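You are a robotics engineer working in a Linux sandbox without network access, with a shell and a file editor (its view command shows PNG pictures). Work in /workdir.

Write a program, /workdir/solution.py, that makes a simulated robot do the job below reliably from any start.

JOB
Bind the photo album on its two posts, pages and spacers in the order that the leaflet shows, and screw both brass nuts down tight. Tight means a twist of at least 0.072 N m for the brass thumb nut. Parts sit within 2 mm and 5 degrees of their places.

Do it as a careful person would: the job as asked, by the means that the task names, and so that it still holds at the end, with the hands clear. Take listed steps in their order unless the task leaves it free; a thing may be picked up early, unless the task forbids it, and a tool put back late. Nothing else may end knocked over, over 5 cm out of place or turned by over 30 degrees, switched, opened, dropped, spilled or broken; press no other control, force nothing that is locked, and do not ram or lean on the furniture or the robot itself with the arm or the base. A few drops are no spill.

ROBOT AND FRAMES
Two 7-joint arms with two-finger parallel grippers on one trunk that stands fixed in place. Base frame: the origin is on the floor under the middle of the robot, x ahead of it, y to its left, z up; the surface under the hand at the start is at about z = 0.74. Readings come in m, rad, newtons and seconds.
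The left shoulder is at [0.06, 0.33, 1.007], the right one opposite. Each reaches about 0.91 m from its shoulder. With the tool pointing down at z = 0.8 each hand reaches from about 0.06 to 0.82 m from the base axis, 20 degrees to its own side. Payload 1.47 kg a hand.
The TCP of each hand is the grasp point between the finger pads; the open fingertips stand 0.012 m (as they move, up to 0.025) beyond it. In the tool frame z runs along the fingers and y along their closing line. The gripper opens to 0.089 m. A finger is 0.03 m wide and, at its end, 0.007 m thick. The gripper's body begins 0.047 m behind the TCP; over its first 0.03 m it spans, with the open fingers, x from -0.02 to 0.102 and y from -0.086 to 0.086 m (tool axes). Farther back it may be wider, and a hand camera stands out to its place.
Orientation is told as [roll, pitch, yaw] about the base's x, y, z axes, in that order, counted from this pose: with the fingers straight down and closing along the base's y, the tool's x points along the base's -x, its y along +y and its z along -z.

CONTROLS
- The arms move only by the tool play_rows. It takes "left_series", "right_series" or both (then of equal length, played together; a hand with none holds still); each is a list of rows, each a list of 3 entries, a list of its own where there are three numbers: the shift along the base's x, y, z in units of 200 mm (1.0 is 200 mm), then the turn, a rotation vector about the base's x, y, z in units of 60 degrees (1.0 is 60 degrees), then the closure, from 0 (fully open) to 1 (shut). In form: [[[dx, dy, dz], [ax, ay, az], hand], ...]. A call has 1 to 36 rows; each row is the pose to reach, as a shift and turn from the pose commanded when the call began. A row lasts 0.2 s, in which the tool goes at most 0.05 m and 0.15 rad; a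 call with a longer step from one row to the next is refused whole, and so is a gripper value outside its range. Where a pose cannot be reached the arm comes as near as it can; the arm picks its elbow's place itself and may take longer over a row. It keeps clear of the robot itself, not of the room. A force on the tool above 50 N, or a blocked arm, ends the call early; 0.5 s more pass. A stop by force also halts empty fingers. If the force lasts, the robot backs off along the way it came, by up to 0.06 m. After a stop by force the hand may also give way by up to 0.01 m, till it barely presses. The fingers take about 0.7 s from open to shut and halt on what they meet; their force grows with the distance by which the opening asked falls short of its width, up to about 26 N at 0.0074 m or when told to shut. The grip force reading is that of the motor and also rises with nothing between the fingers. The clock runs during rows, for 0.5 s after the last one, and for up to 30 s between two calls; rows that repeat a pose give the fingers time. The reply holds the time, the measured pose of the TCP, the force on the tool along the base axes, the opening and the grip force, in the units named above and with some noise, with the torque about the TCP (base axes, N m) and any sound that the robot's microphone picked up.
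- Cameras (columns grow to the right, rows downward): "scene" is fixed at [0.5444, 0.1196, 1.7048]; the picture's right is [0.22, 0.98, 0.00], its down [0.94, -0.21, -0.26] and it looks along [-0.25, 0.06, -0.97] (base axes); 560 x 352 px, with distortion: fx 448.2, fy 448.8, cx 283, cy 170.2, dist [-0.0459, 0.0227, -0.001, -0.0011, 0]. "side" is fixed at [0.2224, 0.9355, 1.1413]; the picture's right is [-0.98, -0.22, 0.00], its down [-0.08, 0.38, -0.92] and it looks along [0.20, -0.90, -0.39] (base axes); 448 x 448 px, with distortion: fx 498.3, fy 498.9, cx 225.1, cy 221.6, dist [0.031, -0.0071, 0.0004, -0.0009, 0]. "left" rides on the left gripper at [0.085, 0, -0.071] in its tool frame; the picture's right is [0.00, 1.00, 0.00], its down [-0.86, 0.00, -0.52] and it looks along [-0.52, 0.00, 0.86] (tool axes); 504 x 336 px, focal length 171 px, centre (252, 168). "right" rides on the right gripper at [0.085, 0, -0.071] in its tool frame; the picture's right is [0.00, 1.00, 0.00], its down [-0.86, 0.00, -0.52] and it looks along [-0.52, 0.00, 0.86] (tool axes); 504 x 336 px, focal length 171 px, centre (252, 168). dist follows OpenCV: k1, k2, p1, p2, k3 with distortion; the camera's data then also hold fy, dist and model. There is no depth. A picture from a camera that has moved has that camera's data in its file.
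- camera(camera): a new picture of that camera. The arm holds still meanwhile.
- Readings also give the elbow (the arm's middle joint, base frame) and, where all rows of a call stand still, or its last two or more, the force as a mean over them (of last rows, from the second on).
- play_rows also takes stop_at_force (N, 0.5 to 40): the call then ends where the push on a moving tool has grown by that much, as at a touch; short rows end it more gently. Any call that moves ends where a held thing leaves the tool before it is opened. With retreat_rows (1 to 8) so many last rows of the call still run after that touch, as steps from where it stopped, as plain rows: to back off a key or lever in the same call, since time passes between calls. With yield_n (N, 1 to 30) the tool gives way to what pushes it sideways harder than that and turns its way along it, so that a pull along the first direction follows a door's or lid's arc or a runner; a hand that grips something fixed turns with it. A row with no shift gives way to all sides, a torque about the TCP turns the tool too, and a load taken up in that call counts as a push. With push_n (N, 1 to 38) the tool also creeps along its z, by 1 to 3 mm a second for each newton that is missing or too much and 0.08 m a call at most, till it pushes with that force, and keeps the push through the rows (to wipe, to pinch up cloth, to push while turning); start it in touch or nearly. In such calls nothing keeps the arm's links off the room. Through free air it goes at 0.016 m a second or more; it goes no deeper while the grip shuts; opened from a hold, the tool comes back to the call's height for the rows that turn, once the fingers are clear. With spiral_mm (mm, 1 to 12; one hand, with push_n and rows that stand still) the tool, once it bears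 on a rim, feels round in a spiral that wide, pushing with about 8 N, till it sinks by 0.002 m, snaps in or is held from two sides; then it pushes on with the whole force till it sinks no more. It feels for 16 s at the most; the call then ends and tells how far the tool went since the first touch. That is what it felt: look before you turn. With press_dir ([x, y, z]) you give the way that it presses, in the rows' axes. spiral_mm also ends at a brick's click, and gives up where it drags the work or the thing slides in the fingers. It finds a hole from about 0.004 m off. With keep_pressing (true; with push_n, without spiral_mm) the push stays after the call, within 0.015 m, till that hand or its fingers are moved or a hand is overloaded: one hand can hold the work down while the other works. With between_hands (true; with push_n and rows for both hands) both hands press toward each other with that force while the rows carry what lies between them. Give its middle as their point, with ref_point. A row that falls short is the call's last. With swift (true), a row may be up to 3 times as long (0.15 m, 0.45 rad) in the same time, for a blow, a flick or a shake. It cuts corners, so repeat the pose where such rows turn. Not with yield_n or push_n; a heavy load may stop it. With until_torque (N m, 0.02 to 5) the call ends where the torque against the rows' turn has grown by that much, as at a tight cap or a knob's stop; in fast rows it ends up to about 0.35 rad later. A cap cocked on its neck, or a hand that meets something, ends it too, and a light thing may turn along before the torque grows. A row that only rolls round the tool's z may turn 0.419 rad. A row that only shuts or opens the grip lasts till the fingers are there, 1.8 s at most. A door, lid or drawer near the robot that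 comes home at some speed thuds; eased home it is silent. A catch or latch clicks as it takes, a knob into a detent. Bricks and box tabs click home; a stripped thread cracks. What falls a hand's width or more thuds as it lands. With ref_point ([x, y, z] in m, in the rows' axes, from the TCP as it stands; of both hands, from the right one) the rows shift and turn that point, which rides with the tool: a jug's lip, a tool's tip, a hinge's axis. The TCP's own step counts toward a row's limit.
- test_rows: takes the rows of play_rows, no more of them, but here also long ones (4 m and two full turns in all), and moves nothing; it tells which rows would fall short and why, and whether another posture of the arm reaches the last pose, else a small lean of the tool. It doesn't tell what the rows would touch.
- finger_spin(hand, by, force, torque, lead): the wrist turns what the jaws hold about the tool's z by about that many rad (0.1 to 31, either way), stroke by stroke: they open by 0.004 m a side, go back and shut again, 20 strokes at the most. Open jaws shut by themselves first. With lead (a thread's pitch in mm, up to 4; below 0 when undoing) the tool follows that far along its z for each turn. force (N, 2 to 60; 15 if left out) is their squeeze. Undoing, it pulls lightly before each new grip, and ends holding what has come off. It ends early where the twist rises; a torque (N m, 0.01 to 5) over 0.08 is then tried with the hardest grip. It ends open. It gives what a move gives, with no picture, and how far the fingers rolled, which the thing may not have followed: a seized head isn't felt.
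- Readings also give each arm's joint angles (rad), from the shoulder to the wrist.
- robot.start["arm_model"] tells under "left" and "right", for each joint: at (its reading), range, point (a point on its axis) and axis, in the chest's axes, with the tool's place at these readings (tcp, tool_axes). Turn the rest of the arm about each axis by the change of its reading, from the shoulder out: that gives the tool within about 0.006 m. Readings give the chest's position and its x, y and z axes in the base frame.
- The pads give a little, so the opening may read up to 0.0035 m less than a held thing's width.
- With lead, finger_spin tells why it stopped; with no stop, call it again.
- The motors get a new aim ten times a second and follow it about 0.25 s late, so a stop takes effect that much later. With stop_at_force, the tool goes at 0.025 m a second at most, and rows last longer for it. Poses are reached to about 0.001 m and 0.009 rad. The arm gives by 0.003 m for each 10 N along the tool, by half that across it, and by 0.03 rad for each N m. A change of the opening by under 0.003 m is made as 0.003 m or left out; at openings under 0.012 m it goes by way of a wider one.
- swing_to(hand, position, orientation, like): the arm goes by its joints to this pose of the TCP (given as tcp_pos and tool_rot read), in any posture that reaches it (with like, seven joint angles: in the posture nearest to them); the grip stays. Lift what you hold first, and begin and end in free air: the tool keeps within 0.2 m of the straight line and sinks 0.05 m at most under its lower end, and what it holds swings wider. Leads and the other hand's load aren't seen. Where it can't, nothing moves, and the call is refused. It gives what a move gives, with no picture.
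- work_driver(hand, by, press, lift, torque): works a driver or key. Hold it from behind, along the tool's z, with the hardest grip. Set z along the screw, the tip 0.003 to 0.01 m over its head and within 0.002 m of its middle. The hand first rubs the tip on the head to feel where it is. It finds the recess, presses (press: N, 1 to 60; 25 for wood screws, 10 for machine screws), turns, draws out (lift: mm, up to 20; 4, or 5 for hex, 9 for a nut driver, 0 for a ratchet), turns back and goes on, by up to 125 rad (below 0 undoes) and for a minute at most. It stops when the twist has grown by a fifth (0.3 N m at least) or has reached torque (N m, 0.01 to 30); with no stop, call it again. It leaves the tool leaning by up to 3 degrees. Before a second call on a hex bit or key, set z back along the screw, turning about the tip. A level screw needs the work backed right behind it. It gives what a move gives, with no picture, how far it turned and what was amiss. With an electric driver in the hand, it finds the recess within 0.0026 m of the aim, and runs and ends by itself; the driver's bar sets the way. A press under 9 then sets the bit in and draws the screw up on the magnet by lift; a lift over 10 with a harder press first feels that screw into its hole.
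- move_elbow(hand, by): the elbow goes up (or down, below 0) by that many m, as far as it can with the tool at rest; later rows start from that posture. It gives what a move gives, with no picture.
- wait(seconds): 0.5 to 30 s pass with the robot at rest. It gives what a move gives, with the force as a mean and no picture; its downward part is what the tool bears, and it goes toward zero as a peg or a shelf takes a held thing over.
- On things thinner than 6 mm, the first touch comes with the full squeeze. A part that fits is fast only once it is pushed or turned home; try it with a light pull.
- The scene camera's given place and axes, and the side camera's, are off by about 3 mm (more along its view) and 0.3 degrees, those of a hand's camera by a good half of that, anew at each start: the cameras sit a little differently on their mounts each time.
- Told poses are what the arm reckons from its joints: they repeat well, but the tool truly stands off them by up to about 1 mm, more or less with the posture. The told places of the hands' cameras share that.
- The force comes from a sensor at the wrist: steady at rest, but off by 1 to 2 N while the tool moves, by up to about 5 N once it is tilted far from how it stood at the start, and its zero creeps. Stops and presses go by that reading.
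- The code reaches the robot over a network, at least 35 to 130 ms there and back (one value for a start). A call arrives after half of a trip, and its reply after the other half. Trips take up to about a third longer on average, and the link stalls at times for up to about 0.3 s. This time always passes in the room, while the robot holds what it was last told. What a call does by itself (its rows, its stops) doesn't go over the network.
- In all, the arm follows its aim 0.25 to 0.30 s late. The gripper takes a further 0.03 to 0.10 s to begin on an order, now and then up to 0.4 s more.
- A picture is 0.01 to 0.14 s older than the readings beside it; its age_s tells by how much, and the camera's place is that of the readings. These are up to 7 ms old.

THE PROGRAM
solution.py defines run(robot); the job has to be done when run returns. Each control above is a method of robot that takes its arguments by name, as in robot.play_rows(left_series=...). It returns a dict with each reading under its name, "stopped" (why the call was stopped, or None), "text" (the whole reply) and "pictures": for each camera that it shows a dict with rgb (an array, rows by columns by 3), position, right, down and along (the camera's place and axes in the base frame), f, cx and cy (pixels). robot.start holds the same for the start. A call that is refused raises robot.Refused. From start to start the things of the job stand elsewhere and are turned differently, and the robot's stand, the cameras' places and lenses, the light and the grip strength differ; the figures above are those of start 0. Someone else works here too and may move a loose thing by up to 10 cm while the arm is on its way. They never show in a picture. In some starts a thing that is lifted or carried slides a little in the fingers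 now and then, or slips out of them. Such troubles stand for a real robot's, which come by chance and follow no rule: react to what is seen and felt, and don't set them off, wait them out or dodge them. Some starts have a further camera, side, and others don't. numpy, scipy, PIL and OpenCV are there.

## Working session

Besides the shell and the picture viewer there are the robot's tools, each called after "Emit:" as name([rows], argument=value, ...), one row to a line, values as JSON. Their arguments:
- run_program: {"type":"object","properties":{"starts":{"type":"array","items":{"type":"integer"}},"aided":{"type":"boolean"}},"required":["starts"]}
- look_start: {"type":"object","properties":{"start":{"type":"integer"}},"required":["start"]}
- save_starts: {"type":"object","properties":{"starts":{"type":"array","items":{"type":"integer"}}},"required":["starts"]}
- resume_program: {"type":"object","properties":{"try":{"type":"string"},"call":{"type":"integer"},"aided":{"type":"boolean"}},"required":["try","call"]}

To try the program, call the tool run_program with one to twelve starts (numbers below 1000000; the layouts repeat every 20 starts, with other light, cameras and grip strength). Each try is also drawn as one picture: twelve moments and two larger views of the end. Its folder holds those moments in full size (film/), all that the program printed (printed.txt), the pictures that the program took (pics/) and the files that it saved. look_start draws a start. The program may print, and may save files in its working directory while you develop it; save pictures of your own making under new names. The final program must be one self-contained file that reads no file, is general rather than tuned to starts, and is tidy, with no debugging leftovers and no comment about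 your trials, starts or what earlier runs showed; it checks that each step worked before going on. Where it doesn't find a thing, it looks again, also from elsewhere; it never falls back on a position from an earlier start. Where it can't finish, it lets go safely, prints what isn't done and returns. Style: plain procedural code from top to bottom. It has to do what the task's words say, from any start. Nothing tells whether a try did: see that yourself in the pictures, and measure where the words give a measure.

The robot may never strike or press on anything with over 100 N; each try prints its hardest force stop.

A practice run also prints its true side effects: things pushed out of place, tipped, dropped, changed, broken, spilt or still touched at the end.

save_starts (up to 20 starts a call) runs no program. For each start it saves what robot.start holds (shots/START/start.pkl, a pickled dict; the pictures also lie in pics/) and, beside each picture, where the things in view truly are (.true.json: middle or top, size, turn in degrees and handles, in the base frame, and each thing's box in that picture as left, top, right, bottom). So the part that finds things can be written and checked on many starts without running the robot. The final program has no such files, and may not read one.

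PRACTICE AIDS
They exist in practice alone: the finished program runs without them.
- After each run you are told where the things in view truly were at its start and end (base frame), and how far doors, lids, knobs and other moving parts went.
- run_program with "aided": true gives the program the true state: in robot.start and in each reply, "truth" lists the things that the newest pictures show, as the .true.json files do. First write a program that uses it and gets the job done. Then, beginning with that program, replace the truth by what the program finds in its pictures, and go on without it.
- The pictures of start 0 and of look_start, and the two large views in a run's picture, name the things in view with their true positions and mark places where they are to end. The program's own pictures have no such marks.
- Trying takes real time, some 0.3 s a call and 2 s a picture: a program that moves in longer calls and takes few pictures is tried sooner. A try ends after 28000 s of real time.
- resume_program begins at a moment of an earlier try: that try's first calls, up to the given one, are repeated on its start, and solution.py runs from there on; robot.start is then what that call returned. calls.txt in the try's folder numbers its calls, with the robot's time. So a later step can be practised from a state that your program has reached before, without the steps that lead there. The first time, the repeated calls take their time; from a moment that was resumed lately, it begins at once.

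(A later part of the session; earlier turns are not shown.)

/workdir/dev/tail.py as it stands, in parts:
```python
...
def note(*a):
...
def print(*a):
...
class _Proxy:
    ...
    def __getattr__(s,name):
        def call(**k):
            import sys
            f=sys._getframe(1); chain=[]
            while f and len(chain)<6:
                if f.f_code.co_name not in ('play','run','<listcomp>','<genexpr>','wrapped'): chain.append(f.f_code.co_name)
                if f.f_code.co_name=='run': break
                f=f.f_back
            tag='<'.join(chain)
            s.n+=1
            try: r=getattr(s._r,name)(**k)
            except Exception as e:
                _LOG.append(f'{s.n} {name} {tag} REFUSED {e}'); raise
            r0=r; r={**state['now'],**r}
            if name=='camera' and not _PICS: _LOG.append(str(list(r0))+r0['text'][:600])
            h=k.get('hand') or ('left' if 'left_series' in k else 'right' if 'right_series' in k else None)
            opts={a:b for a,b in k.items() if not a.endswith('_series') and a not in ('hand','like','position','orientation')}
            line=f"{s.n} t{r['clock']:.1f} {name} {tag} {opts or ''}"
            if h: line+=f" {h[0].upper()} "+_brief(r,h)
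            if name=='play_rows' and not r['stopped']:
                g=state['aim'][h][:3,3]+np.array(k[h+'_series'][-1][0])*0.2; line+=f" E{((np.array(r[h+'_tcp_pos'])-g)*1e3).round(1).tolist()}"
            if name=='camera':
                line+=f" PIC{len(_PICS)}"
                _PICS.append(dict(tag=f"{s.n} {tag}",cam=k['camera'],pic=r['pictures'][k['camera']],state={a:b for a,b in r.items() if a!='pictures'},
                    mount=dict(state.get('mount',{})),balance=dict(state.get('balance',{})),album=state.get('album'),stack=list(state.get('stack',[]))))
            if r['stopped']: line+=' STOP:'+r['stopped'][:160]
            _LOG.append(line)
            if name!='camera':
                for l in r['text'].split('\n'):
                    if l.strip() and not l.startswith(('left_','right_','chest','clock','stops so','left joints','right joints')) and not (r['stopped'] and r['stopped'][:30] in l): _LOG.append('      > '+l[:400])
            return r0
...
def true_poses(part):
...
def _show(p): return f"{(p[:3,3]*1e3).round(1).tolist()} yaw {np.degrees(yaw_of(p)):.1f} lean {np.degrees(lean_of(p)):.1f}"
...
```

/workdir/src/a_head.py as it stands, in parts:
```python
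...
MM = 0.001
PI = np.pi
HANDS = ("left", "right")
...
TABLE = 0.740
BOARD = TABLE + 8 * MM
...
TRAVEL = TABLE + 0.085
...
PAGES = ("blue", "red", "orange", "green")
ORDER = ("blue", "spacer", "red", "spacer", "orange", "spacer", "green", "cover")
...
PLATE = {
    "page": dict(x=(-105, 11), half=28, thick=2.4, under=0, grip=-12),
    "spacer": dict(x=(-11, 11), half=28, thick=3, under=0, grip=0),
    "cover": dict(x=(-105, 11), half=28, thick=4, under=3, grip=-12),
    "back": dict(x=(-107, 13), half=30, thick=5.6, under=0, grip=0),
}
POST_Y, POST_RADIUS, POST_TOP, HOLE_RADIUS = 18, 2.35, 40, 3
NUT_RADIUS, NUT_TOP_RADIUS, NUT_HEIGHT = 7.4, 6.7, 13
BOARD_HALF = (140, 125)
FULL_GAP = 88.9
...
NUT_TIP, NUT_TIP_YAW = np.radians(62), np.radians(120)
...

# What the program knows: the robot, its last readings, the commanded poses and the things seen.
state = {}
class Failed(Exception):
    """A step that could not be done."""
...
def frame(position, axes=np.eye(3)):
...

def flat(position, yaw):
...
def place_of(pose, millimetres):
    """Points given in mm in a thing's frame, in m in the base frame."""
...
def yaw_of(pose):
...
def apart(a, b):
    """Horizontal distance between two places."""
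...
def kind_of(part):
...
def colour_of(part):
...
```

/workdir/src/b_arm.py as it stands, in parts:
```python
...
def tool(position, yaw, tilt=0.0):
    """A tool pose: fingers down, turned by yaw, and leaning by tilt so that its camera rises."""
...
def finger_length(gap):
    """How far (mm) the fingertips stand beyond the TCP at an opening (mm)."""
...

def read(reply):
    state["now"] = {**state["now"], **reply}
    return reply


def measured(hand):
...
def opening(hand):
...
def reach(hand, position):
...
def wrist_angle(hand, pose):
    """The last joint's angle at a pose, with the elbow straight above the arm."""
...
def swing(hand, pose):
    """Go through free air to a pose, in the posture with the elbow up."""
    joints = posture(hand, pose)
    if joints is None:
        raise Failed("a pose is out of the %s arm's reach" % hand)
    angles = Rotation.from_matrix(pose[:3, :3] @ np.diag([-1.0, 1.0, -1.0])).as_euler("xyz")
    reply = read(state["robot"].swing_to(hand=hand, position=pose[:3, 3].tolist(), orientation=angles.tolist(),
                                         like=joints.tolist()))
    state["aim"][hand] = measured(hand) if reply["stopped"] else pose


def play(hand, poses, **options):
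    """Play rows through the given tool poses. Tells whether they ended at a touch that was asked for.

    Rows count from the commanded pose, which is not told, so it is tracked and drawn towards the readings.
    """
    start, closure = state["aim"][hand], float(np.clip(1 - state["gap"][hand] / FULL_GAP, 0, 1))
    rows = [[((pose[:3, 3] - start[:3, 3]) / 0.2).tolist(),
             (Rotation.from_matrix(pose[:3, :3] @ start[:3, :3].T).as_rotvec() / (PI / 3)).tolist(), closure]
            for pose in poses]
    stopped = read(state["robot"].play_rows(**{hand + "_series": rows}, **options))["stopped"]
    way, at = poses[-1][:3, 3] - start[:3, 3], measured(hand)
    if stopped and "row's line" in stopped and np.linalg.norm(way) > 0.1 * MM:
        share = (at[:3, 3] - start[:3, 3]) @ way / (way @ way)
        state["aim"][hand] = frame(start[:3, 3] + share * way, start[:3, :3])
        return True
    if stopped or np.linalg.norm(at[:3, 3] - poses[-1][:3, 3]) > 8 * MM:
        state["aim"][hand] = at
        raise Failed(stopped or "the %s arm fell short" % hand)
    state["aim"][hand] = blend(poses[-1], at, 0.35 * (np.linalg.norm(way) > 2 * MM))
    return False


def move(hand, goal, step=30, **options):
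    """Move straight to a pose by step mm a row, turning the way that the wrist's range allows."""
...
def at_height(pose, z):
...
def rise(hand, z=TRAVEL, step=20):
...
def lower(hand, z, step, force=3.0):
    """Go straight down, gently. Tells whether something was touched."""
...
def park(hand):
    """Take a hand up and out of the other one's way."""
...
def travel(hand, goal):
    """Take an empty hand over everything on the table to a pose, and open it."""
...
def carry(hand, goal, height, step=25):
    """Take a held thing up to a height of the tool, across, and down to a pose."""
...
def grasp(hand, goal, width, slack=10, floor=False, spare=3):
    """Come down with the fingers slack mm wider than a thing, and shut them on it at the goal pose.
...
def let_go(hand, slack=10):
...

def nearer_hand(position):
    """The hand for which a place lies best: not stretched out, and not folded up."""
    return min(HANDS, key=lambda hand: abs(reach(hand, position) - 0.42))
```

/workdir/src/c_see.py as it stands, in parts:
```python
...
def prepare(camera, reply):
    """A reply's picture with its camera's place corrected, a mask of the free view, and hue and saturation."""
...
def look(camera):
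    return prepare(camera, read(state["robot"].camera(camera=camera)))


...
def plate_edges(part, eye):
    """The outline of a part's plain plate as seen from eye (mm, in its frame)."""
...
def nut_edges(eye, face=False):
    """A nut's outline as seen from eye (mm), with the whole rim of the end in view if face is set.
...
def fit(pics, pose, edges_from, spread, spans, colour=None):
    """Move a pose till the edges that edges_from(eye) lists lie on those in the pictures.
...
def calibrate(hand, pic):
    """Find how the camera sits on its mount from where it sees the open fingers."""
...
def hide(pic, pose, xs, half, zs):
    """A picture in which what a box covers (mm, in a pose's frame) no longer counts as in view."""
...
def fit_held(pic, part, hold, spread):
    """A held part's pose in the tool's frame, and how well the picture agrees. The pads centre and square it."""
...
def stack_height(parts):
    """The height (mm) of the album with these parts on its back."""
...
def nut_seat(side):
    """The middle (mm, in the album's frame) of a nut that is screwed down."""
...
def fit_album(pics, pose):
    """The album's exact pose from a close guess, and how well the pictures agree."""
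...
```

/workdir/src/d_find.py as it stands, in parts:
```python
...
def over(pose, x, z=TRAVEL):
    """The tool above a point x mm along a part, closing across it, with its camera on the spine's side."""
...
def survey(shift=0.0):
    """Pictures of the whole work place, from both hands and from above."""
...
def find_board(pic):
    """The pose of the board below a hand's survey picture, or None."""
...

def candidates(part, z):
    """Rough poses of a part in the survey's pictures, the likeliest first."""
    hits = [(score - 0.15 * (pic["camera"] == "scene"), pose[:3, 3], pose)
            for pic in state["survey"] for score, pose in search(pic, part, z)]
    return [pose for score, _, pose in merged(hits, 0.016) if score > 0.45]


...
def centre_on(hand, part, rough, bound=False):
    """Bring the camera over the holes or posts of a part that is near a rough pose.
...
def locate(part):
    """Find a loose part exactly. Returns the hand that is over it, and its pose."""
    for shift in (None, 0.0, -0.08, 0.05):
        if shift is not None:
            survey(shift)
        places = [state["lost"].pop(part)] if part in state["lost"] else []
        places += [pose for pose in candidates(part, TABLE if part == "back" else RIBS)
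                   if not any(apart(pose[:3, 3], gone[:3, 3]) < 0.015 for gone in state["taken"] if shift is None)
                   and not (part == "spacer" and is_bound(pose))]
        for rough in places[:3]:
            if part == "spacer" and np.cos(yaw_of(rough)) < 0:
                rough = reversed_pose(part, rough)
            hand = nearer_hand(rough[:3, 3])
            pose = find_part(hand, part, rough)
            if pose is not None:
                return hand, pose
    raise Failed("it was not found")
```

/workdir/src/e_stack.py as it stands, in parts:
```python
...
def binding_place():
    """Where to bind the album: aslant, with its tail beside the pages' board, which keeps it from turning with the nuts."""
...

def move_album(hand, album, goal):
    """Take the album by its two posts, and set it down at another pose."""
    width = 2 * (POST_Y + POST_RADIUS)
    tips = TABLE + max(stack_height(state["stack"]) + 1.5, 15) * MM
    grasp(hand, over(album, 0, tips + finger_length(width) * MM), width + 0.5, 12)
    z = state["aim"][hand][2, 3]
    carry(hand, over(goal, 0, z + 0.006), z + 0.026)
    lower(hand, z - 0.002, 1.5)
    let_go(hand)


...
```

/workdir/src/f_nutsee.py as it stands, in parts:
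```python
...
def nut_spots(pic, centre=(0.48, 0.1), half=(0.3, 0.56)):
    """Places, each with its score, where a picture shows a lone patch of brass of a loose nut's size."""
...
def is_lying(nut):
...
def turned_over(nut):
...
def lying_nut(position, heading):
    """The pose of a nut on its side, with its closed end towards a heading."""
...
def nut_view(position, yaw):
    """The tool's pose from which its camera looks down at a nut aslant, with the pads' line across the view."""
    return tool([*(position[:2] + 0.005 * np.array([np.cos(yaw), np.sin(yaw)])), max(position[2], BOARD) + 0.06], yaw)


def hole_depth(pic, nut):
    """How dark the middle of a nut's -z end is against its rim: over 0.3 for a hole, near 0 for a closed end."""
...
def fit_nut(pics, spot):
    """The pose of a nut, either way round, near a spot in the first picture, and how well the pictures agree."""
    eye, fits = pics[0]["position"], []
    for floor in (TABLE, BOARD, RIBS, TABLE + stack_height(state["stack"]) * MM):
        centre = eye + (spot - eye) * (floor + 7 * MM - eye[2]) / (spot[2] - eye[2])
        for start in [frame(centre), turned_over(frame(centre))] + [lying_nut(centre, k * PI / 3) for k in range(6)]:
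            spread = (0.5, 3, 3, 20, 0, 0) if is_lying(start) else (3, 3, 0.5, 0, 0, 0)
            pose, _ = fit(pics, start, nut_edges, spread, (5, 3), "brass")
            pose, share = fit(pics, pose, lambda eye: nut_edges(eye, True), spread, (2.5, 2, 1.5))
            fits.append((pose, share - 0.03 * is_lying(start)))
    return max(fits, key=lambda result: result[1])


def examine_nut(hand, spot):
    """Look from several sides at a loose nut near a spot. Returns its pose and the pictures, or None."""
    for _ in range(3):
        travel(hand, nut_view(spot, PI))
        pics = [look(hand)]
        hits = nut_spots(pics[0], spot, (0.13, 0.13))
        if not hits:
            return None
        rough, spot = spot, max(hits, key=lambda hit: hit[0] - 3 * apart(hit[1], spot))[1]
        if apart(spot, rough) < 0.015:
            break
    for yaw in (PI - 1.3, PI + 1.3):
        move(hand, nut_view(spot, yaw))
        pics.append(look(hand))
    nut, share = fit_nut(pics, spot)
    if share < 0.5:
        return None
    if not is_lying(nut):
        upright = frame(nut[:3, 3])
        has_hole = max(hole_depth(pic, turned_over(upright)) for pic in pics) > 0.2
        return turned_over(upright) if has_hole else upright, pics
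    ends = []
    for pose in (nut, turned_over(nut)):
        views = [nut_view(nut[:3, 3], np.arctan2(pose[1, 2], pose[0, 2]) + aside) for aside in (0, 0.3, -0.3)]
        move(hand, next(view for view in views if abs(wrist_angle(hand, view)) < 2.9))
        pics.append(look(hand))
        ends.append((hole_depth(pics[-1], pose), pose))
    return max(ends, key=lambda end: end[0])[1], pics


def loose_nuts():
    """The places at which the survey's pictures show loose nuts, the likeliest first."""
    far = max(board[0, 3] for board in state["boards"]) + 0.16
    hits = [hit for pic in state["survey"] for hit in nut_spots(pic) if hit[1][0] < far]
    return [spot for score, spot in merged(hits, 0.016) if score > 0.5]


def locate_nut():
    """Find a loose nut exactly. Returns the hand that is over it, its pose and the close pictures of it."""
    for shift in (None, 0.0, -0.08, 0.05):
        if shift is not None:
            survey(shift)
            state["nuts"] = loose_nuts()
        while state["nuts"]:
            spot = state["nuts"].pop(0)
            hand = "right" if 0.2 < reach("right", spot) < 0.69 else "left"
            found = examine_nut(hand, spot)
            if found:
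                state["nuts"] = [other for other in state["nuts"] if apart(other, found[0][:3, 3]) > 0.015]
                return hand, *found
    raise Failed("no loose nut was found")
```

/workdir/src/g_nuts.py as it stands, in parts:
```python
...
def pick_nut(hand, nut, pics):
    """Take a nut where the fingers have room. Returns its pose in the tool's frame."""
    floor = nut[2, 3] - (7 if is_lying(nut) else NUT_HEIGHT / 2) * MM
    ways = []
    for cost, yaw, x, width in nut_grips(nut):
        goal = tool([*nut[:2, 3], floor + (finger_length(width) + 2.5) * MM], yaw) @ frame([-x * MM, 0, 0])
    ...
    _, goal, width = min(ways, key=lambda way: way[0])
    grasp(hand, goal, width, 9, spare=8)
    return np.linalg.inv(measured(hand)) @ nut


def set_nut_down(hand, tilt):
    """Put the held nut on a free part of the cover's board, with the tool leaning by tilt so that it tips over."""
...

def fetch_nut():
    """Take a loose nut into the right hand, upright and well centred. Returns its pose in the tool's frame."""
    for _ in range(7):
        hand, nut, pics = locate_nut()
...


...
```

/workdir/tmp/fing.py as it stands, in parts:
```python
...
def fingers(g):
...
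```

View /workdir/tmp/a.png

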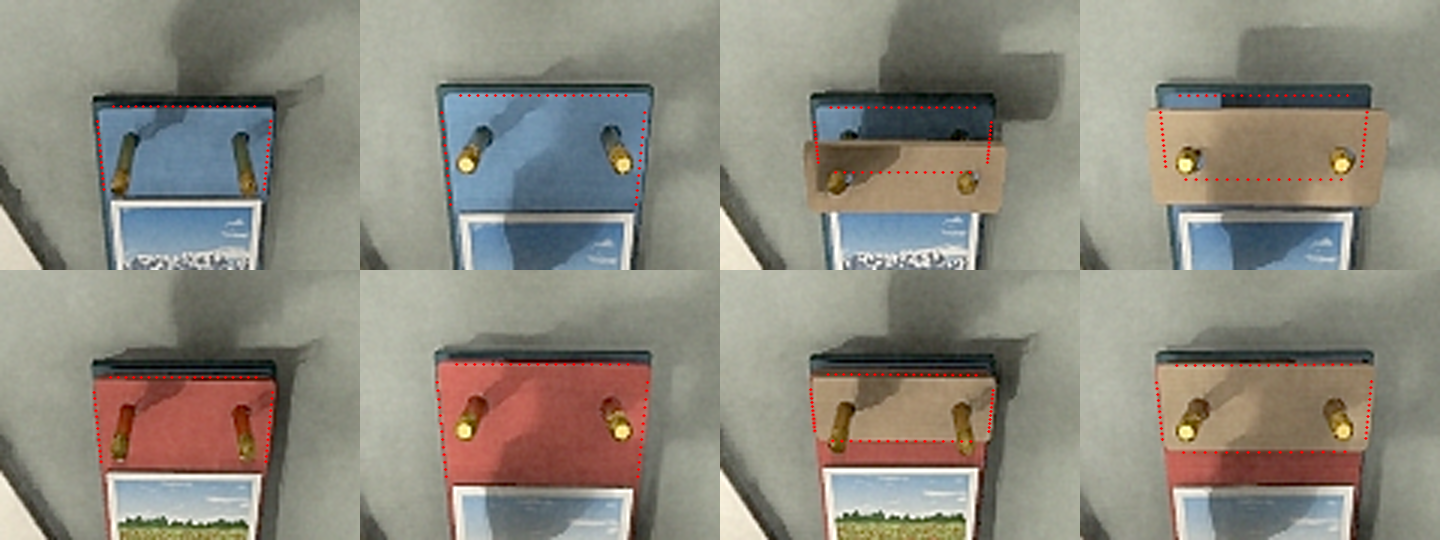

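```bash
cd /workdir; grep -n "thread_on\|fit_held" runs/022_start0/log.txt | sed -n 8,45p | cut -c1-330
```

```text
70:51 t73.3 play_rows move<lower<thread_on<add_part {'stop_at_force': 3.0} L p[343.0, 194.4, 790.2] r[-0.005, 0.012, 2.787] F[0.3, 0.0, 0.0] T[-0.01, 0.04, 0.0] w56.1 g25.5 j3=-0.09 j7=0.13 STOP:stopped in row 3 (left hand): the force on the tool changed by as much as was asked; the commanded pose now lies on the row's line, as 
71:52 t74.7 play_rows set_gap<let_go<thread_on<add_part  L p[343.0, 194.4, 790.2] r[-0.005, 0.012, 2.787] F[0.2, 0.2, 0.2] T[-0.03, 0.04, 0.0] w66.0 g0.0 j3=-0.09 j7=0.13 E[0.0, -0.3, 0.0]
72:53 t76.1 play_rows move<rise<let_go<thread_on<add_part  L p[342.7, 194.7, 824.8] r[-0.005, 0.012, 2.787] F[0.2, 0.1, -0.1] T[-0.01, 0.03, 0.0] w66.0 g0.0 j3=-0.08 j7=0.13 E[-0.3, 0.0, -0.2]
73:# thread_on ['left', 'blue'] -> None
95:# fit_held ['spacer'] -> ([0.3, 0.2, 18.0] yaw -179.9 lean 2.2, 0.9667) | true [370.0, 25.0, 757.0] yaw -0.0 lean 0.0 tilt 0
96:68 t91.1 play_rows move<rise<carry<thread_on<add_part  L p[425.4, 24.3, 807.9] r[0.004, 0.003, -3.142] F[0.3, 0.2, 0.1] T[-0.05, 0.04, 0.0] w56.1 g26.1 j3=0.13 j7=0.73 E[-0.0, -0.6, 1.0]
97:69 t93.7 play_rows move<carry<thread_on<add_part  L p[316.5, 204.2, 806.3] r[-0.04, 0.0, 2.791] F[0.4, 0.0, 0.3] T[-0.01, 0.06, 0.01] w56.1 g25.5 j3=0.03 j7=0.17 E[-0.4, 0.4, -0.6]
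98:70 t93.7 camera look<thread_on<add_part {'camera': 'left'} PIC17
99:# fit_held ['spacer'] -> ([0.3, 0.0, 17.7] yaw 180.0 lean 2.8, 0.9333) | true [370.0, 25.0, 757.0] yaw -0.0 lean 0.0 tilt 0
101:71 t95.4 play_rows move<thread_on<add_part  L p[354.7, 189.4, 801.9] r[-0.044, 0.025, 2.786] F[0.2, 0.2, 0.2] T[-0.04, 0.03, 0.01] w56.1 g25.8 j3=0.04 j7=0.18 E[0.7, -0.2, 0.1]
102:72 t98.0 play_rows move<lower<thread_on<add_part {'stop_at_force': 3.0} L p[354.0, 189.6, 791.8] r[-0.044, 0.025, 2.786] F[0.2, 0.0, 0.2] T[-0.01, 0.02, 0.01] w56.1 g25.6 j3=0.04 j7=0.18 E[-0.2, 0.1, 0.0]
103:73 t99.2 play_rows move<lower<thread_on<add_part {'stop_at_force': 3.0} L p[353.9, 189.4, 790.2] r[-0.044, 0.025, 2.786] F[0.1, 0.4, 0.9] T[-0.03, 0.05, 0.01] w56.1 g25.6 j3=0.04 j7=0.19 STOP:stopped in row 3 (left hand): the force on the tool changed by as much as was asked; the commanded pose now lies on the row's line, as
104:74 t100.6 play_rows set_gap<let_go<thread_on<add_part  L p[353.9, 189.4, 790.2] r[-0.044, 0.025, 2.786] F[0.2, 0.2, 0.3] T[-0.04, 0.04, 0.01] w66.0 g0.0 j3=0.04 j7=0.19 E[-0.3, -0.2, 0.0]
105:75 t102.0 play_rows move<rise<let_go<thread_on<add_part  L p[353.9, 189.8, 824.7] r[-0.042, 0.024, 2.786] F[0.2, 0.0, 0.2] T[-0.01, 0.03, 0.0] w66.0 g0.0 j3=0.04 j7=0.16 E[-0.3, 0.2, -0.3]
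106:# thread_on ['left', 'spacer'] -> None
128:# fit_held ['red'] -> ([12.1, 0.1, 18.4] yaw -180.0 lean 1.3, 1) | true [369.0, 439.0, 759.0] yaw -0.0 lean 0.0 tilt 0
129:90 t118.1 play_rows move<rise<carry<thread_on<add_part  L p[357.3, 439.7, 807.4] r[-0.002, 0.0, -3.136] F[0.2, 0.2, 0.0] T[-0.03, 0.02, 0.0] w56.3 g25.5 j3=-0.40 j7=-0.23 E[0.4, 0.2, -0.0]
130:91 t120.9 play_rows move<carry<thread_on<add_part  L p[306.1, 208.1, 807.4] r[-0.021, 0.001, 2.785] F[0.1, 0.1, 0.2] T[-0.03, 0.01, 0.0] w56.3 g26.0 j3=0.05 j7=0.13 E[0.1, 0.2, -0.0]
131:92 t120.9 camera look<thread_on<add_part {'camera': 'left'} PIC23
132:# fit_held ['red'] -> ([12.1, 0.1, 18.7] yaw -180.0 lean 1.4, 0.8409) | true [317.5, 204.4, 791.0] yaw -21.0 lean 0.0 tilt 1
134:93 t122.6 play_rows move<thread_on<add_part  L p[343.2, 193.5, 802.4] r[-0.021, 0.001, 2.785] F[0.0, 0.2, 0.1] T[-0.05, 0.0, 0.01] w56.3 g25.4 j3=0.05 j7=0.13 E[-0.3, 0.0, -0.2]
135:94 t124.8 play_rows move<lower<thread_on<add_part {'stop_at_force': 3.0} L p[343.4, 193.7, 796.5] r[-0.021, 0.001, 2.785] F[-0.1, 0.5, 0.9] T[-0.05, -0.01, 0.01] w56.3 g25.3 j3=0.05 j7=0.13 STOP:stopped in row 8 (left hand): the force on the tool changed by as much as was asked; the commanded pose now lies on the row's line,
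136:95 t126.2 play_rows move<rise<thread_on<add_part  L p[343.0, 193.8, 804.1] r[-0.021, 0.001, 2.785] F[0.0, 0.2, -0.1] T[-0.03, -0.01, 0.0] w56.3 g25.4 j3=0.05 j7=0.12 E[-0.4, 0.3, -0.5]
137:96 t127.2 play_rows move<thread_on<add_part  L p[344.4, 193.5, 802.4] r[-0.021, 0.001, 2.785] F[0.0, 0.1, 0.1] T[-0.02, -0.01, 0.0] w56.3 g25.4 j3=0.05 j7=0.12 E[0.1, 0.3, -0.2]
138:97 t129.3 play_rows move<lower<thread_on<add_part {'stop_at_force': 3.0} L p[344.5, 193.3, 797.0] r[-0.021, 0.001, 2.785] F[-0.1, 0.3, 0.1] T[-0.01, 0.03, 0.01] w56.3 g25.4 j3=0.05 j7=0.13 STOP:stopped in row 8 (left hand): the force on the tool changed by as much as was asked; the commanded pose now lies on the row's line, 
139:98 t130.7 play_rows move<rise<thread_on<add_part  L p[344.3, 193.4, 804.7] r[-0.021, 0.001, 2.785] F[0.3, 0.3, 0.2] T[-0.05, 0.04, 0.0] w56.3 g25.2 j3=0.05 j7=0.12 E[-0.1, 0.1, 0.1]
140:99 t131.7 play_rows move<thread_on<add_part  L p[342.3, 193.8, 803.3] r[-0.021, 0.001, 2.785] F[0.2, -0.1, 0.0] T[0.0, 0.04, 0.0] w56.3 g25.4 j3=0.05 j7=0.12 E[-0.3, 0.0, 0.7]
141:100 t133.6 play_rows move<lower<thread_on<add_part {'stop_at_force': 3.0} L p[342.8, 193.6, 798.0] r[-0.021, 0.001, 2.785] F[0.0, 0.0, 0.1] T[-0.02, 0.0, 0.01] w56.3 g25.4 j3=0.05 j7=0.13 STOP:stopped in row 7 (left hand): the force on the tool changed by as much as was asked; the commanded pose now lies on the row's line, a
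142:101 t134.9 play_rows move<rise<thread_on<add_part  L p[342.9, 193.6, 804.9] r[-0.021, 0.001, 2.785] F[0.1, 0.0, -0.1] T[0.0, 0.01, 0.0] w56.3 g25.1 j3=0.05 j7=0.12 E[0.4, -0.2, 0.3]
143:102 t135.9 play_rows move<rise<carry<thread_on<add_part  L p[342.4, 193.9, 807.2] r[-0.021, 0.001, 2.785] F[0.1, 0.2, -0.1] T[-0.04, 0.01, 0.0] w56.3 g25.7 j3=0.05 j7=0.12 E[-0.3, 0.2, -0.4]
144:103 t137.1 play_rows move<carry<thread_on<add_part  L p[306.3, 206.8, 807.4] r[-0.026, 0.007, 2.787] F[0.3, 0.1, -0.2] T[-0.02, 0.04, 0.0] w56.3 g25.0 j3=0.06 j7=0.13 E[0.3, -0.6, -0.2]
145:104 t137.1 camera look<thread_on<add_part {'camera': 'left'} PIC24
146:# fit_held ['red'] -> ([12.1, 0.0, 18.2] yaw -180.0 lean 1.2, 0.8182) | true [317.5, 202.4, 791.0] yaw -21.0 lean 0.0 tilt 2
148:105 t138.8 play_rows move<thread_on<add_part  L p[342.7, 194.0, 802.1] r[-0.026, 0.003, 2.777] F[-0.1, 0.2, -0.1] T[-0.04, -0.02, 0.0] w56.3 g25.3 j3=0.06 j7=0.12 E[-0.3, 0.2, 0.0]
149:106 t141.4 play_rows move<lower<thread_on<add_part {'stop_at_force': 3.0} L p[343.2, 193.9, 792.2] r[-0.026, 0.003, 2.777] F[0.1, 0.2, 0.0] T[-0.03, 0.02, 0.0] w56.3 g24.9 j3=0.06 j7=0.13 E[0.3, 0.0, 0.1]
150:107 t144.0 play_rows move<lower<thread_on<add_part {'stop_at_force': 3.0} L p[343.1, 193.7, 772.3] r[-0.026, 0.003, 2.777] F[0.1, 0.2, -0.1] T[-0.03, 0.0, 0.01] w56.1 g25.6 j3=0.06 j7=0.14 E[0.1, -0.2, 0.2]
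151:108 t145.4 play_rows set_gap<let_go<thread_on<add_part  L p[343.0, 193.7, 772.3] r[-0.026, 0.003, 2.777] F[0.1, 0.1, -0.1] T[-0.02, 0.02, 0.01] w66.0 g0.0 j3=0.06 j7=0.14 E[-0.0, -0.1, 0.1]
152:109 t147.2 play_rows move<rise<let_go<thread_on<add_part  L p[342.5, 193.9, 824.8] r[-0.026, 0.003, 2.777] F[0.1, -0.1, 0.1] T[0.01, 0.01, 0.01] w66.0 g0.0 j3=0.06 j7=0.11 E[-0.5, 0.1, -0.2]
```

```bash
cd /workdir; for r in runs/011_start* runs/022_start*; do echo $r; grep "lower<thread_on\|# thread_on" $r/log.txt | awk '{ if ($1=="#") printf "%s\n",$4; else { match($0,/p\[[^]]*\]/); s=substr($0,RSTART+2,RLENGTH-3); split(s,a,", "); printf " %s%s",a[3],($0~/STOP/?"*":"") } }'; done; grep -m1 "STOP:stopped in row" runs/022_start0/calls.txt runs/022_start0/log.txt | cut -c1-100
```

```text
runs/011_start1
 791.4 768.6*'blue']
 792.0 769.9*'spacer']
 792.2 774.2*'red']
 792.1 775.7'spacer']
 795.7* 796.6* 791.6 778.3*'orange']
 793.3 780.9'spacer']
 796.8* 796.8* 792.0 788.6*'green']
 794.8 788.2'cover']
runs/011_start4
 792.3 768.8*'blue']
 791.1 770.9*'spacer']
 793.9 774.1'red']
 792.2 789.0*'spacer']
 793.0 778.9'orange']
 791.6 779.3'spacer']
 793.7 783.7'green']
 794.6 787.6'cover']
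runs/022_start0
 791.4 790.2*'blue']
 791.8 790.2*'spacer']
 796.5* 797.0* 798.0* 792.2 772.3'red']
 791.8 774.6'spacer']
 792.7 779.2*'orange']
 790.9 782.6*'spacer']
 796.1* 796.9* 792.5 784.0*'green']
 793.9 787.3'cover']
runs/022_start4
 791.1 790.6*'blue']
 790.4 769.7'spacer']
 797.7* 797.8* 792.8 772.5'red']
 791.2 775.1'spacer']
 791.4 778.2*'orange']
 790.4 779.2'spacer']
 798.2* 798.7* 793.3 784.3'green']
 795.0 792.1*'cover']
runs/022_start0/log.txt:28 t45.0 play_rows move<lower<move_album {'stop_at_force': 3.0} L p[355.1, 1
```

```bash
cd /workdir; python3 - <<'E'
s=open('src/b_arm.py').read()
s=s.replace('''def read(reply):
    state["now"] = {**state["now"], **reply}
    return reply
''','''def command(control, **arguments):
    """Call one of the robot's controls and keep its readings."""
    try:
        reply = getattr(state["robot"], control)(**arguments)
    except state["robot"].Refused as refusal:
        raise Failed(str(refusal))
    state["now"] = {**state["now"], **reply}
    return reply
''')
s=s.replace('''    reply = read(state["robot"].swing_to(hand=hand, position=pose[:3, 3].tolist(), orientation=angles.tolist(),
                                         like=joints.tolist()))
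    state["aim"][hand] = measured(hand) if reply["stopped"] else pose
''','''    stopped = command("swing_to", hand=hand, position=pose[:3, 3].tolist(), orientation=angles.tolist(),
                      like=joints.tolist())["stopped"]
    state["aim"][hand] = measured(hand) if stopped else pose
    if stopped:
        raise Failed(stopped)
''')
s=s.replace('''read(state["robot"].play_rows(**{hand + "_series": rows}, **options))["stopped"]''','''command("play_rows", **{hand + "_series": rows}, **options)["stopped"]''')
s=s.replace('''def nearer_hand(position):
    """The hand for which a place lies best: not stretched out, and not folded up."""
    return min(HANDS, key=lambda hand: abs(reach(hand, position) - 0.42))
''','''def is_holding(hand):
    return opening(hand) > state["gap"][hand] + 4


def nearer_hand(*positions):
    """The hand for which some places lie best: not stretched out, and not folded up."""
    return min(HANDS, key=lambda hand: max(abs(reach(hand, position) - 0.42) for position in positions))
''')
open('src/b_arm.py','w').write(s)

s=open('src/c_see.py').read()
s=s.replace('''read(state["robot"].camera(camera=camera))''','''command("camera", camera=camera)''')
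open('src/c_see.py','w').write(s)

s=open('src/d_find.py').read()
s=s.replace("hand = nearer_hand(rough[:3, 3])",'hand = nearer_hand(rough[:3, 3], state["place"][:3, 3])')
s=s.replace('''def candidates(part, z):''','''def find_boards():
    """The poses of the pages' board and of the cover's board."""
    for shift in (0.0, -0.06, 0.06):
        survey(shift)
        boards = [find_board(pic) for pic in state["survey"][:2]]
        if all(board is not None for board in boards):
            return boards
    raise Failed("the two boards were not found")


def candidates(part, z):''')
open('src/d_find.py','w').write(s)

s=open('src/f_nutsee.py').read()
s=s.replace('''        centre = eye + (spot - eye) * (floor + 7 * MM - eye[2]) / (spot[2] - eye[2])
        for start in [frame(centre), turned_over(frame(centre))] + [lying_nut(centre, k * PI / 3) for k in range(6)]:
            spread = (0.5, 3, 3, 20, 0, 0) if is_lying(start) else (3, 3, 0.5, 0, 0, 0)
''','''        centre = eye + (spot - eye) * (floor + NUT_MIDDLE * MM - eye[2]) / (spot[2] - eye[2])
        for start in [frame(centre), turned_over(frame(centre))] + [lying_nut(centre, k * PI / 3) for k in range(6)]:
            spread = (0, 3, 3, 20, 0, 0) if is_lying(start) else (3, 3, 0, 0, 0, 0)
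''')
a=s.index('def examine_nut'); b=s.index('def loose_nuts')
s=s[:a]+'''def open_end_down(hand, nut, pics):
    """A nut's pose with -z at the end that has the hole; None if a lying one shows a hole at neither end."""
    if not is_lying(nut):
        upright = frame(nut[:3, 3])
        return turned_over(upright) if max(hole_depth(pic, turned_over(upright)) for pic in pics) > 0.2 else upright
    ends = []
    for pose in (nut, turned_over(nut)):
        views = [nut_view(nut[:3, 3], np.arctan2(pose[1, 2], pose[0, 2]) + aside) for aside in (0, 0.3, -0.3)]
        move(hand, next(view for view in views if abs(wrist_angle(hand, view)) < 2.9))
        ends.append((hole_depth(look(hand), pose), pose))
    depth, pose = max(ends, key=lambda end: end[0])
    return pose if depth > 0.12 else None


def examine_nut(hand, spot):
    """Look from several sides at a loose nut near a spot. Returns its pose and the pictures, or None."""
    for _ in range(4):
        travel(hand, nut_view(spot, PI))
        pics = [look(hand)]
        hits = nut_spots(pics[0], spot, (0.13, 0.13))
        if not hits:
            return None
        rough, spot = spot, max(hits, key=lambda hit: hit[0] - 3 * apart(hit[1], spot))[1]
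        if apart(spot, rough) > 0.015:
            continue
        for yaw in (PI - 1.3, PI + 1.3):
            move(hand, nut_view(spot, yaw))
            pics.append(look(hand))
        nut, share = fit_nut(pics, spot)
        nut = open_end_down(hand, nut, pics) if share > 0.5 else None
        if nut is not None:
            return nut, pics
    return None


'''+s[b:]
s=s.replace("max(position[2], BOARD) + 0.06]","max(position[2] - 0.007, BOARD) + 0.06]")
s=s.replace('''                state["nuts"] = [other for other in state["nuts"] if apart(other, found[0][:3, 3]) > 0.015]
                return hand, *found''','''                nut, pics = found
                state["nuts"] = [nut[:3, 3]] + [other for other in state["nuts"] if apart(other, nut[:3, 3]) > 0.015]
                return hand, nut, pics''')
open('src/f_nutsee.py','w').write(s)

s=open('src/a_head.py').read()
s=s.replace("NUT_RADIUS, NUT_TOP_RADIUS, NUT_HEIGHT = 7.4, 6.7, 13","NUT_RADIUS, NUT_TOP_RADIUS, NUT_HEIGHT, NUT_MIDDLE = 7.4, 6.5, 13, 6.7")
s=s.replace("# What the program knows","""# Sideways offsets (mm) at which a hole is tried on a post, in turn.
PROBES = ((0, 0), (-0.8, 0), (0.8, 0), (0, 0), (0, 0.8), (0, -0.8), (-0.8, 0.8), (0.8, -0.8), (-1.6, 0), (1.6, 0),
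          (-0.8, -0.8), (0.8, 0.8))

# What the program knows""")
open('src/a_head.py','w').write(s)

s=open('src/e_stack.py').read()
a=s.index('def move_album')
s=s[:a]+'''def move_album(hand):
    """Take the album by its two posts, and set it down at the binding place."""
    edges = [side * (POST_Y + (NUT_RADIUS if side in state["capped"] else POST_RADIUS)) for side in (1, -1)]
    width, middle = edges[0] - edges[1], frame([0, np.mean(edges) * MM, 0])
    z = TABLE + (max(stack_height(state["stack"]) + 1.5, 15) + finger_length(width)) * MM
    grasp(hand, over(state["album"] @ middle, 0, z), width + 0.5, 12)
    carry(hand, over(state["place"] @ middle, 0, z + 0.006), z + 0.026)
    lower(hand, z - 0.002, 1.5)
    let_go(hand)
    state["album"] = state["place"]


def top_of(parts):
    """The uppermost of the album's parts, and its pose on the album."""
    part = (["back"] + parts)[-1]
    return part, state["album"] @ frame([0, 0, (stack_height(parts) - PLATE[kind_of(part)]["thick"]) * MM])


def look_at_album(hand):
    pics = []
    for x in (-10, -55):
        travel(hand, over(state["album"], x, TRAVEL + 0.005))
        pics.append(look(hand))
    return pics


def measure_album(hand):
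    """Measure the album again, after it may have shifted a little. Tells whether it is there."""
    pics = look_at_album(hand)
    part, pose = top_of(state["stack"])
    pose, _ = fit(pics, pose, lambda eye: plate_edges(part, eye), (4, 4, 0, 0, 0, 6), (12, 8, 5, 3), colour_of(part))
    album, share = fit_album(pics, pose)
    if share > 0.55:
        state["album"] = album
    return share > 0.55


def find_album(hand):
    """Look for the album around its last place, by the uppermost part that is longer than a spacer."""
    part, pose = top_of(state["stack"][:-1] if state["stack"][-1:] == ["spacer"] else state["stack"])
    found = centre_on(hand, part, pose)
    if found:
        state["album"] = flat([*found[1][:2, 3], TABLE], yaw_of(found[1]))
    return bool(found) and measure_album(hand)


def is_in_place():
    """Whether the album lies near enough to the binding place for the board to stop its tail."""
    offset = np.linalg.inv(state["place"]) @ state["album"]
    return np.linalg.norm(offset[:2, 3]) < 0.012 and abs(yaw_of(offset)) < 0.12


def place_album():
    """See to it that the album lies at the binding place."""
    for _ in range(5):
        if "album" in state:
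            hand = nearer_hand(state["album"][:3, 3])
            if not (measure_album(hand) or find_album(hand)):
                if state["stack"]:
                    raise Failed("the album was not found again")
                del state["album"]
        if "album" not in state:
            hand, state["album"] = locate("back")
        if is_in_place():
            return
        try:
            move_album(hand)
        except Failed:
            state["album"] = flat([*measured(hand)[:2, 3], TABLE], yaw_of(measured(hand)) + PI)
            put_down(hand)
    raise Failed("the album's back could not be put in place")


def put_down(hand):
    """Lower whatever a hand holds onto what lies below it, and take the hand away."""
    if is_holding(hand):
        lower(hand, TABLE + finger_length(opening(hand)) * MM, 2.5)
    let_go(hand)


def pick_part(hand, part, pose):
    """Take a flat part by its edges. Returns its pose in the tool's frame."""
    grip = PLATE[kind_of(part)]["grip"]
    underside = place_of(pose, (grip, 0, 0))[2]
    floor = BOARD if underside > BOARD - 2.5 * MM else TABLE
    tips = max(underside - 3.5 * MM, floor + 0.6 * MM)
    grasp(hand, over(pose, grip, tips + finger_length(56) * MM), 56, floor=tips < floor + 2 * MM)
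    hold, _ = fit_held(look(hand), part, np.linalg.inv(measured(hand)) @ pose, 0.5)
    return hold


def sight_posts(pic):
    album, share = fit_album([pic], state["album"])
    if share < 0.5:
        raise Failed("the album is not where it was")
    state["album"] = album


def thread_on(hand, part, hold):
    """Carry a held part to the album, lower its holes over the posts and let it go.

    A hole can catch on a post's tip, or on the shoulder below its thread; it is then tried a little to the side.
    """
    plate = PLATE[kind_of(part)]
    seat, height, centre = stack_height(state["stack"]), POST_TOP, np.zeros(2)

    def holding_at(x, y, z):
        return state["album"] @ frame(np.array([x, y, z + plate["under"]]) * MM) @ np.linalg.inv(hold)

    for attempt, probe in enumerate(np.array(PROBES * 2)):
        on_tips = height > POST_TOP - 4
        if on_tips and attempt % 3 == 0:
            view = holding_at(-40, 0, POST_TOP + 9)
            carry(hand, view, view[2, 3])
            pic = look(hand)
            hold, _ = fit_held(pic, part, hold, 0.5 + min(attempt, 6) / 3)
            sight_posts(hide(pic, pic["tool"] @ hold, plate["x"], plate["half"], (-plate["under"], plate["thick"])))
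        centre = probe if on_tips else centre
        aim = centre if on_tips else 0.7 * centre + 0.6 * probe
        move(hand, holding_at(*aim, POST_TOP + 4 if on_tips else height + 2.5), step=12)
        lower(hand, holding_at(0, 0, seat + 3)[2, 3], 1.3)
        height = (measured(hand)[2, 3] - holding_at(0, 0, 0)[2, 3]) / MM
        note("probe", part, aim, ((np.linalg.inv(state["album"]) @ measured(hand) @ hold)[:2, 3] / MM).round(1), round(height, 1), "ok" if height < seat + 6.5 else "tip" if height > POST_TOP - 4 else "shoulder")
        if height < seat + 6.5:
            let_go(hand)
            return
        rise(hand, holding_at(0, 0, height + (5 if height > POST_TOP - 4 else 2.5))[2, 3], step=3)
    raise Failed("the holes did not go over the posts")


def is_seated(hand, part):
    """Whether a part lies flat on the stack with the posts through its holes."""
    _, seat = top_of(state["stack"] + [part])
    pics = look_at_album(hand)
    pose, share = fit(pics, seat, lambda eye: plate_edges(part, eye), (1, 1, 3, 2, 2, 3), (5, 3, 2), colour_of(part))
    offset = np.linalg.inv(seat) @ pose
    note('seated', part, _show(offset), share, [t['foot_top_z'] for T, t in true_poses(part) if apart(T[:3, 3], seat[:3, 3]) < 0.01], seat[2, 3])
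    return share > 0.4 and np.linalg.norm(offset[:2, 3]) < 3 * MM and abs(offset[2, 3]) < 5 * MM and abs(yaw_of(offset)) < 0.07


def return_part(hand, part, taken):
    """After a failed step, put a part that is still held back where it was taken, or note where it fell."""
    if is_holding(hand):
        carry(hand, at_height(taken, taken[2, 3] + 0.008), TRAVEL - 0.01)
    at = measured(hand)
    state["lost"][part] = flat([*place_of(at, (-PLATE[kind_of(part)]["grip"], 0, 0))[:2], BOARD], yaw_of(at) + PI)
    put_down(hand)


def add_part(part):
    for _ in range(5):
        hand, pose = locate(part)
        taken = None
        try:
            hold = pick_part(hand, part, pose)
            taken = state["aim"][hand]
            state["taken"].append(pose)
            thread_on(hand, part, hold)
        except Failed as trouble:
            print("The %s: %s." % (part, trouble))
            return_part(hand, part, state["aim"][hand] if taken is None else taken)
            if taken is None:
                continue
        if is_seated(hand, part):
            state["lost"].pop(part, None)
            state["stack"].append(part)
            return
        place_album()
    raise Failed("it could not be threaded on the posts")


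'''
open('src/e_stack.py','w').write(s)

s=open('src/g_nuts.py').read()
s=s.replace("floor = nut[2, 3] - (7 if is_lying(nut) else NUT_HEIGHT / 2) * MM","floor = nut[2, 3] - NUT_MIDDLE * MM")
s=s.replace('''    grasp(hand, goal, width, 9, spare=8)
''','''    grasp(hand, goal, width, 9, spare=8)
    state["nuts"].pop(0)
''')
a=s.index('def fetch_nut')
s=s[:a]+'''def release_nut(hand):
    """After a failed step, put a nut that is still held on the board, or note where it fell."""
    if is_holding(hand):
        set_nut_down(hand, 0)
    else:
        state["nuts"].insert(0, np.array([*measured(hand)[:2, 3], BOARD]))
        let_go(hand)
        rise(hand, TABLE + 0.135)
        swing(hand, tool(state["aim"][hand][:3, 3], PI))


def fetch_nut():
    """Take a loose nut into the right hand, upright and well centred. Returns its pose in the tool's frame."""
    for _ in range(9):
        hand, nut, pics = locate_nut()
        try:
            hold = pick_nut(hand, nut, pics)
            x, _, z = hold[:3, 3] / MM
            if hand == "right" and hold[2, 2] < -0.9 and abs(x) < 3 and z < finger_length(14.5) - 1:
                return hold
            can_tip = hand == "right" and x < -5 and (hold[2, 2] > 0.9 or hold[0, 2] > 0.9)
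            set_nut_down(hand, NUT_TIP * can_tip)
        except Failed as trouble:
            print("A nut: %s." % trouble)
            release_nut(hand)
    raise Failed("a nut could not be taken upright")


# ---------------------------------------------------------------- screwing

def fit_held_nut(pic, hold):
    """An upright nut's pose in the tool's frame, where only its place along the pads is in doubt."""
    whole = dict(pic, free=np.ones_like(pic["free"]))
    pose, share = fit([whole], pic["tool"] @ hold, nut_edges, (3, 0, 0, 0, 0, 0), (6, 4, 2.5), "brass")
    seen = np.linalg.inv(pic["tool"]) @ pose
    note("heldnut", _show(hold), _show(seen), share)
    return seen if abs(seen[0, 3] - hold[0, 3]) > 1.3 * MM else hold


def put_on_post(hold, side):
    """Carry the held nut to a post and lower it till its thread rests on the post's.

    It is first touched down on the cover, which tells how far it stands out of the fingers.
    """
    def holding_at(x, y, z):
        axes = over(state["album"], 0)[:3, :3]
        return frame(place_of(state["album"], (x, y, z + NUT_HEIGHT / 2)) - axes @ hold[:3, 3], axes)

    cover = stack_height(ORDER)
    hold = frame([hold[0, 3], 0, hold[2, 3]], np.diag([1.0, -1.0, -1.0]))
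    for attempt, (x, y) in enumerate(PROBES):
        if attempt % 6 == 0:
            view = holding_at(-32, 0, POST_TOP + 9)
            carry("right", holding_at(-32, 0, cover + 8), view[2, 3])
            if not lower("right", holding_at(0, 0, cover - 5)[2, 3], 1.2):
                raise Failed("the album is not where it was")
            hold[2, 3] += measured("right")[2, 3] - holding_at(0, 0, cover)[2, 3]
        if attempt % 3 == 0:
            view = holding_at(-32, 0, POST_TOP + 9)
            carry("right", view, view[2, 3])
            pic = look("right")
            hold = fit_held_nut(pic, hold)
            sight_posts(pic)
        above = holding_at(x, side * POST_Y + y, POST_TOP + 4)
        move("right", above, step=12)
        lower("right", above[2, 3] - 0.011, 1.2)
        depth = (above[2, 3] - measured("right")[2, 3]) / MM - 4
        note("probe nut", (x, y), round(depth, 1))
        if 2 < depth < 5.5:
            return
        rise("right", above[2, 3], step=3)
    raise Failed("the nut did not go over the post")


def spin(by, torque):
    """Turn the nut between the right fingers. Returns how far they rolled, and whether the twist was reached."""
    reply = command("finger_spin", hand="right", by=by, force=15, lead=THREAD_PITCH, torque=torque)
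    state["aim"]["right"], state["gap"]["right"] = measured("right"), opening("right")
    return abs(reply.get("fingers rolled", 0)), "torque asked" in (reply["stopped"] or "")


def run_down():
    """Turn the nut that rests on a post till it comes home, or till it should have."""
    turned, home = 0, False
    for _ in range(6):
        rolled, home = spin(min(18, max(40 - turned, 2.5)), 0.1)
        turned += rolled
        if home or turned > 44:
            break
    note("run_down", turned, home)
    let_go("right")


def is_capped(side):
    """Whether a nut sits on a post, right down on the cover."""
    state["capped"].append(side)
    if measure_album("right"):
        seat = state["album"] @ frame(nut_seat(side) * MM)
        nut, share = fit(look_at_album("right"), seat, lambda eye: nut_edges(eye, True), (1, 1, 3, 0, 0, 0), (4, 2.5, 1.5))
        note("capped", _show(np.linalg.inv(seat) @ nut), share)
        if share > 0.5 and np.linalg.norm(nut[:3, 3] - seat[:3, 3]) < 2.5 * MM:
            return True
    state["capped"].remove(side)
    return False


def add_nut(side):
    for _ in range(4):
        hold = fetch_nut()
        try:
            put_on_post(hold, side)
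            run_down()
        except Failed as trouble:
            print("A nut: %s." % trouble)
            release_nut("right")
        if is_capped(side):
            return
        place_album()
    raise Failed("it could not be screwed on")


def tighten(side):
    """Take a nut anew, squarely, and twist it till the wrist feels a twist well above the one asked."""
    for torque in (0.125, 0.115, 0.105, 0.095, 0.095):
        place_album()
        goal = over(state["album"] @ frame(nut_seat(side) * MM), 0,
                    TABLE + (stack_height(ORDER) + 2.5 + finger_length(14.5)) * MM)
        travel("right", at_height(goal, TRAVEL))
        grasp("right", goal, 14.5, 9)
        rolled, tight = spin(2.5, torque)
        let_go("right")
        if tight and rolled < 1.2:
            return
    raise Failed("it did not come tight")


'''
open('src/g_nuts.py','w').write(s)
s=open('src/a_head.py').read()
s=s.replace("BOARD_HALF = ","THREAD_PITCH = 0.8\nBOARD_HALF = ")
open('src/a_head.py','w').write(s)
E
cat > src/h_run.py <<'E'
# ---------------------------------------------------------------- the job

def start_up(robot):
    start = robot.start
    state.clear()
    state.update(robot=robot, now=start, model=start["arm_model"], gap={hand: FULL_GAP for hand in HANDS},
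                 mount={}, balance={}, stack=[], capped=[], lost={}, taken=[], nuts=[])
    state["aim"] = {hand: measured(hand) for hand in HANDS}
    for hand in HANDS:
        calibrate(hand, prepare(hand, start))


def set_out():
    state["boards"] = find_boards()
    state["place"] = binding_place()
    place_album()


def clear_hands():
    for hand in HANDS:
        try:
            if is_holding(hand) or state["aim"][hand][2, 3] < TRAVEL - 0.02:
                put_down(hand)
            park(hand)
        except Failed as trouble:
            print("The %s hand could not be taken clear: %s." % (hand, trouble))


def run(robot):
    start_up(robot)
    steps = [("lay out the album's back", set_out, ())]
    steps += [("thread on the " + part + " page" * (part in PAGES), add_part, (part,)) for part in ORDER]
    steps += [("screw on the %s nut" % name, add_nut, (side,)) for name, side in (("first", 1), ("second", -1))]
    steps += [("tighten the %s nut" % name, tighten, (side,)) for name, side in (("first", 1), ("second", -1))]
    try:
        while steps:
            steps[0][1](*steps[0][2])
            steps.pop(0)
        print("The album is bound and both nuts are tight.")
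    except Failed as trouble:
        print("Could not %s: %s." % (steps[0][0], trouble))
        print("Not done: " + "; ".join(step[0] for step in steps) + ".")
    clear_hands()
E
echo "TRACE=['locate','is_seated','thread_on','centre_on','fit_album','calibrate','grasp','fit_held','find_part','fit_nut','find_board','examine_nut','pick_nut','loose_nuts','hole_depth','binding_place','put_on_post','measure_album','find_album','spin']" > dev/trace.py
sed -i "s/if f.f_code.co_name not in ('play',/if f.f_code.co_name not in ('command','play',/" dev/tail.py
./build.sh
```

```text
1458 solution.py
```

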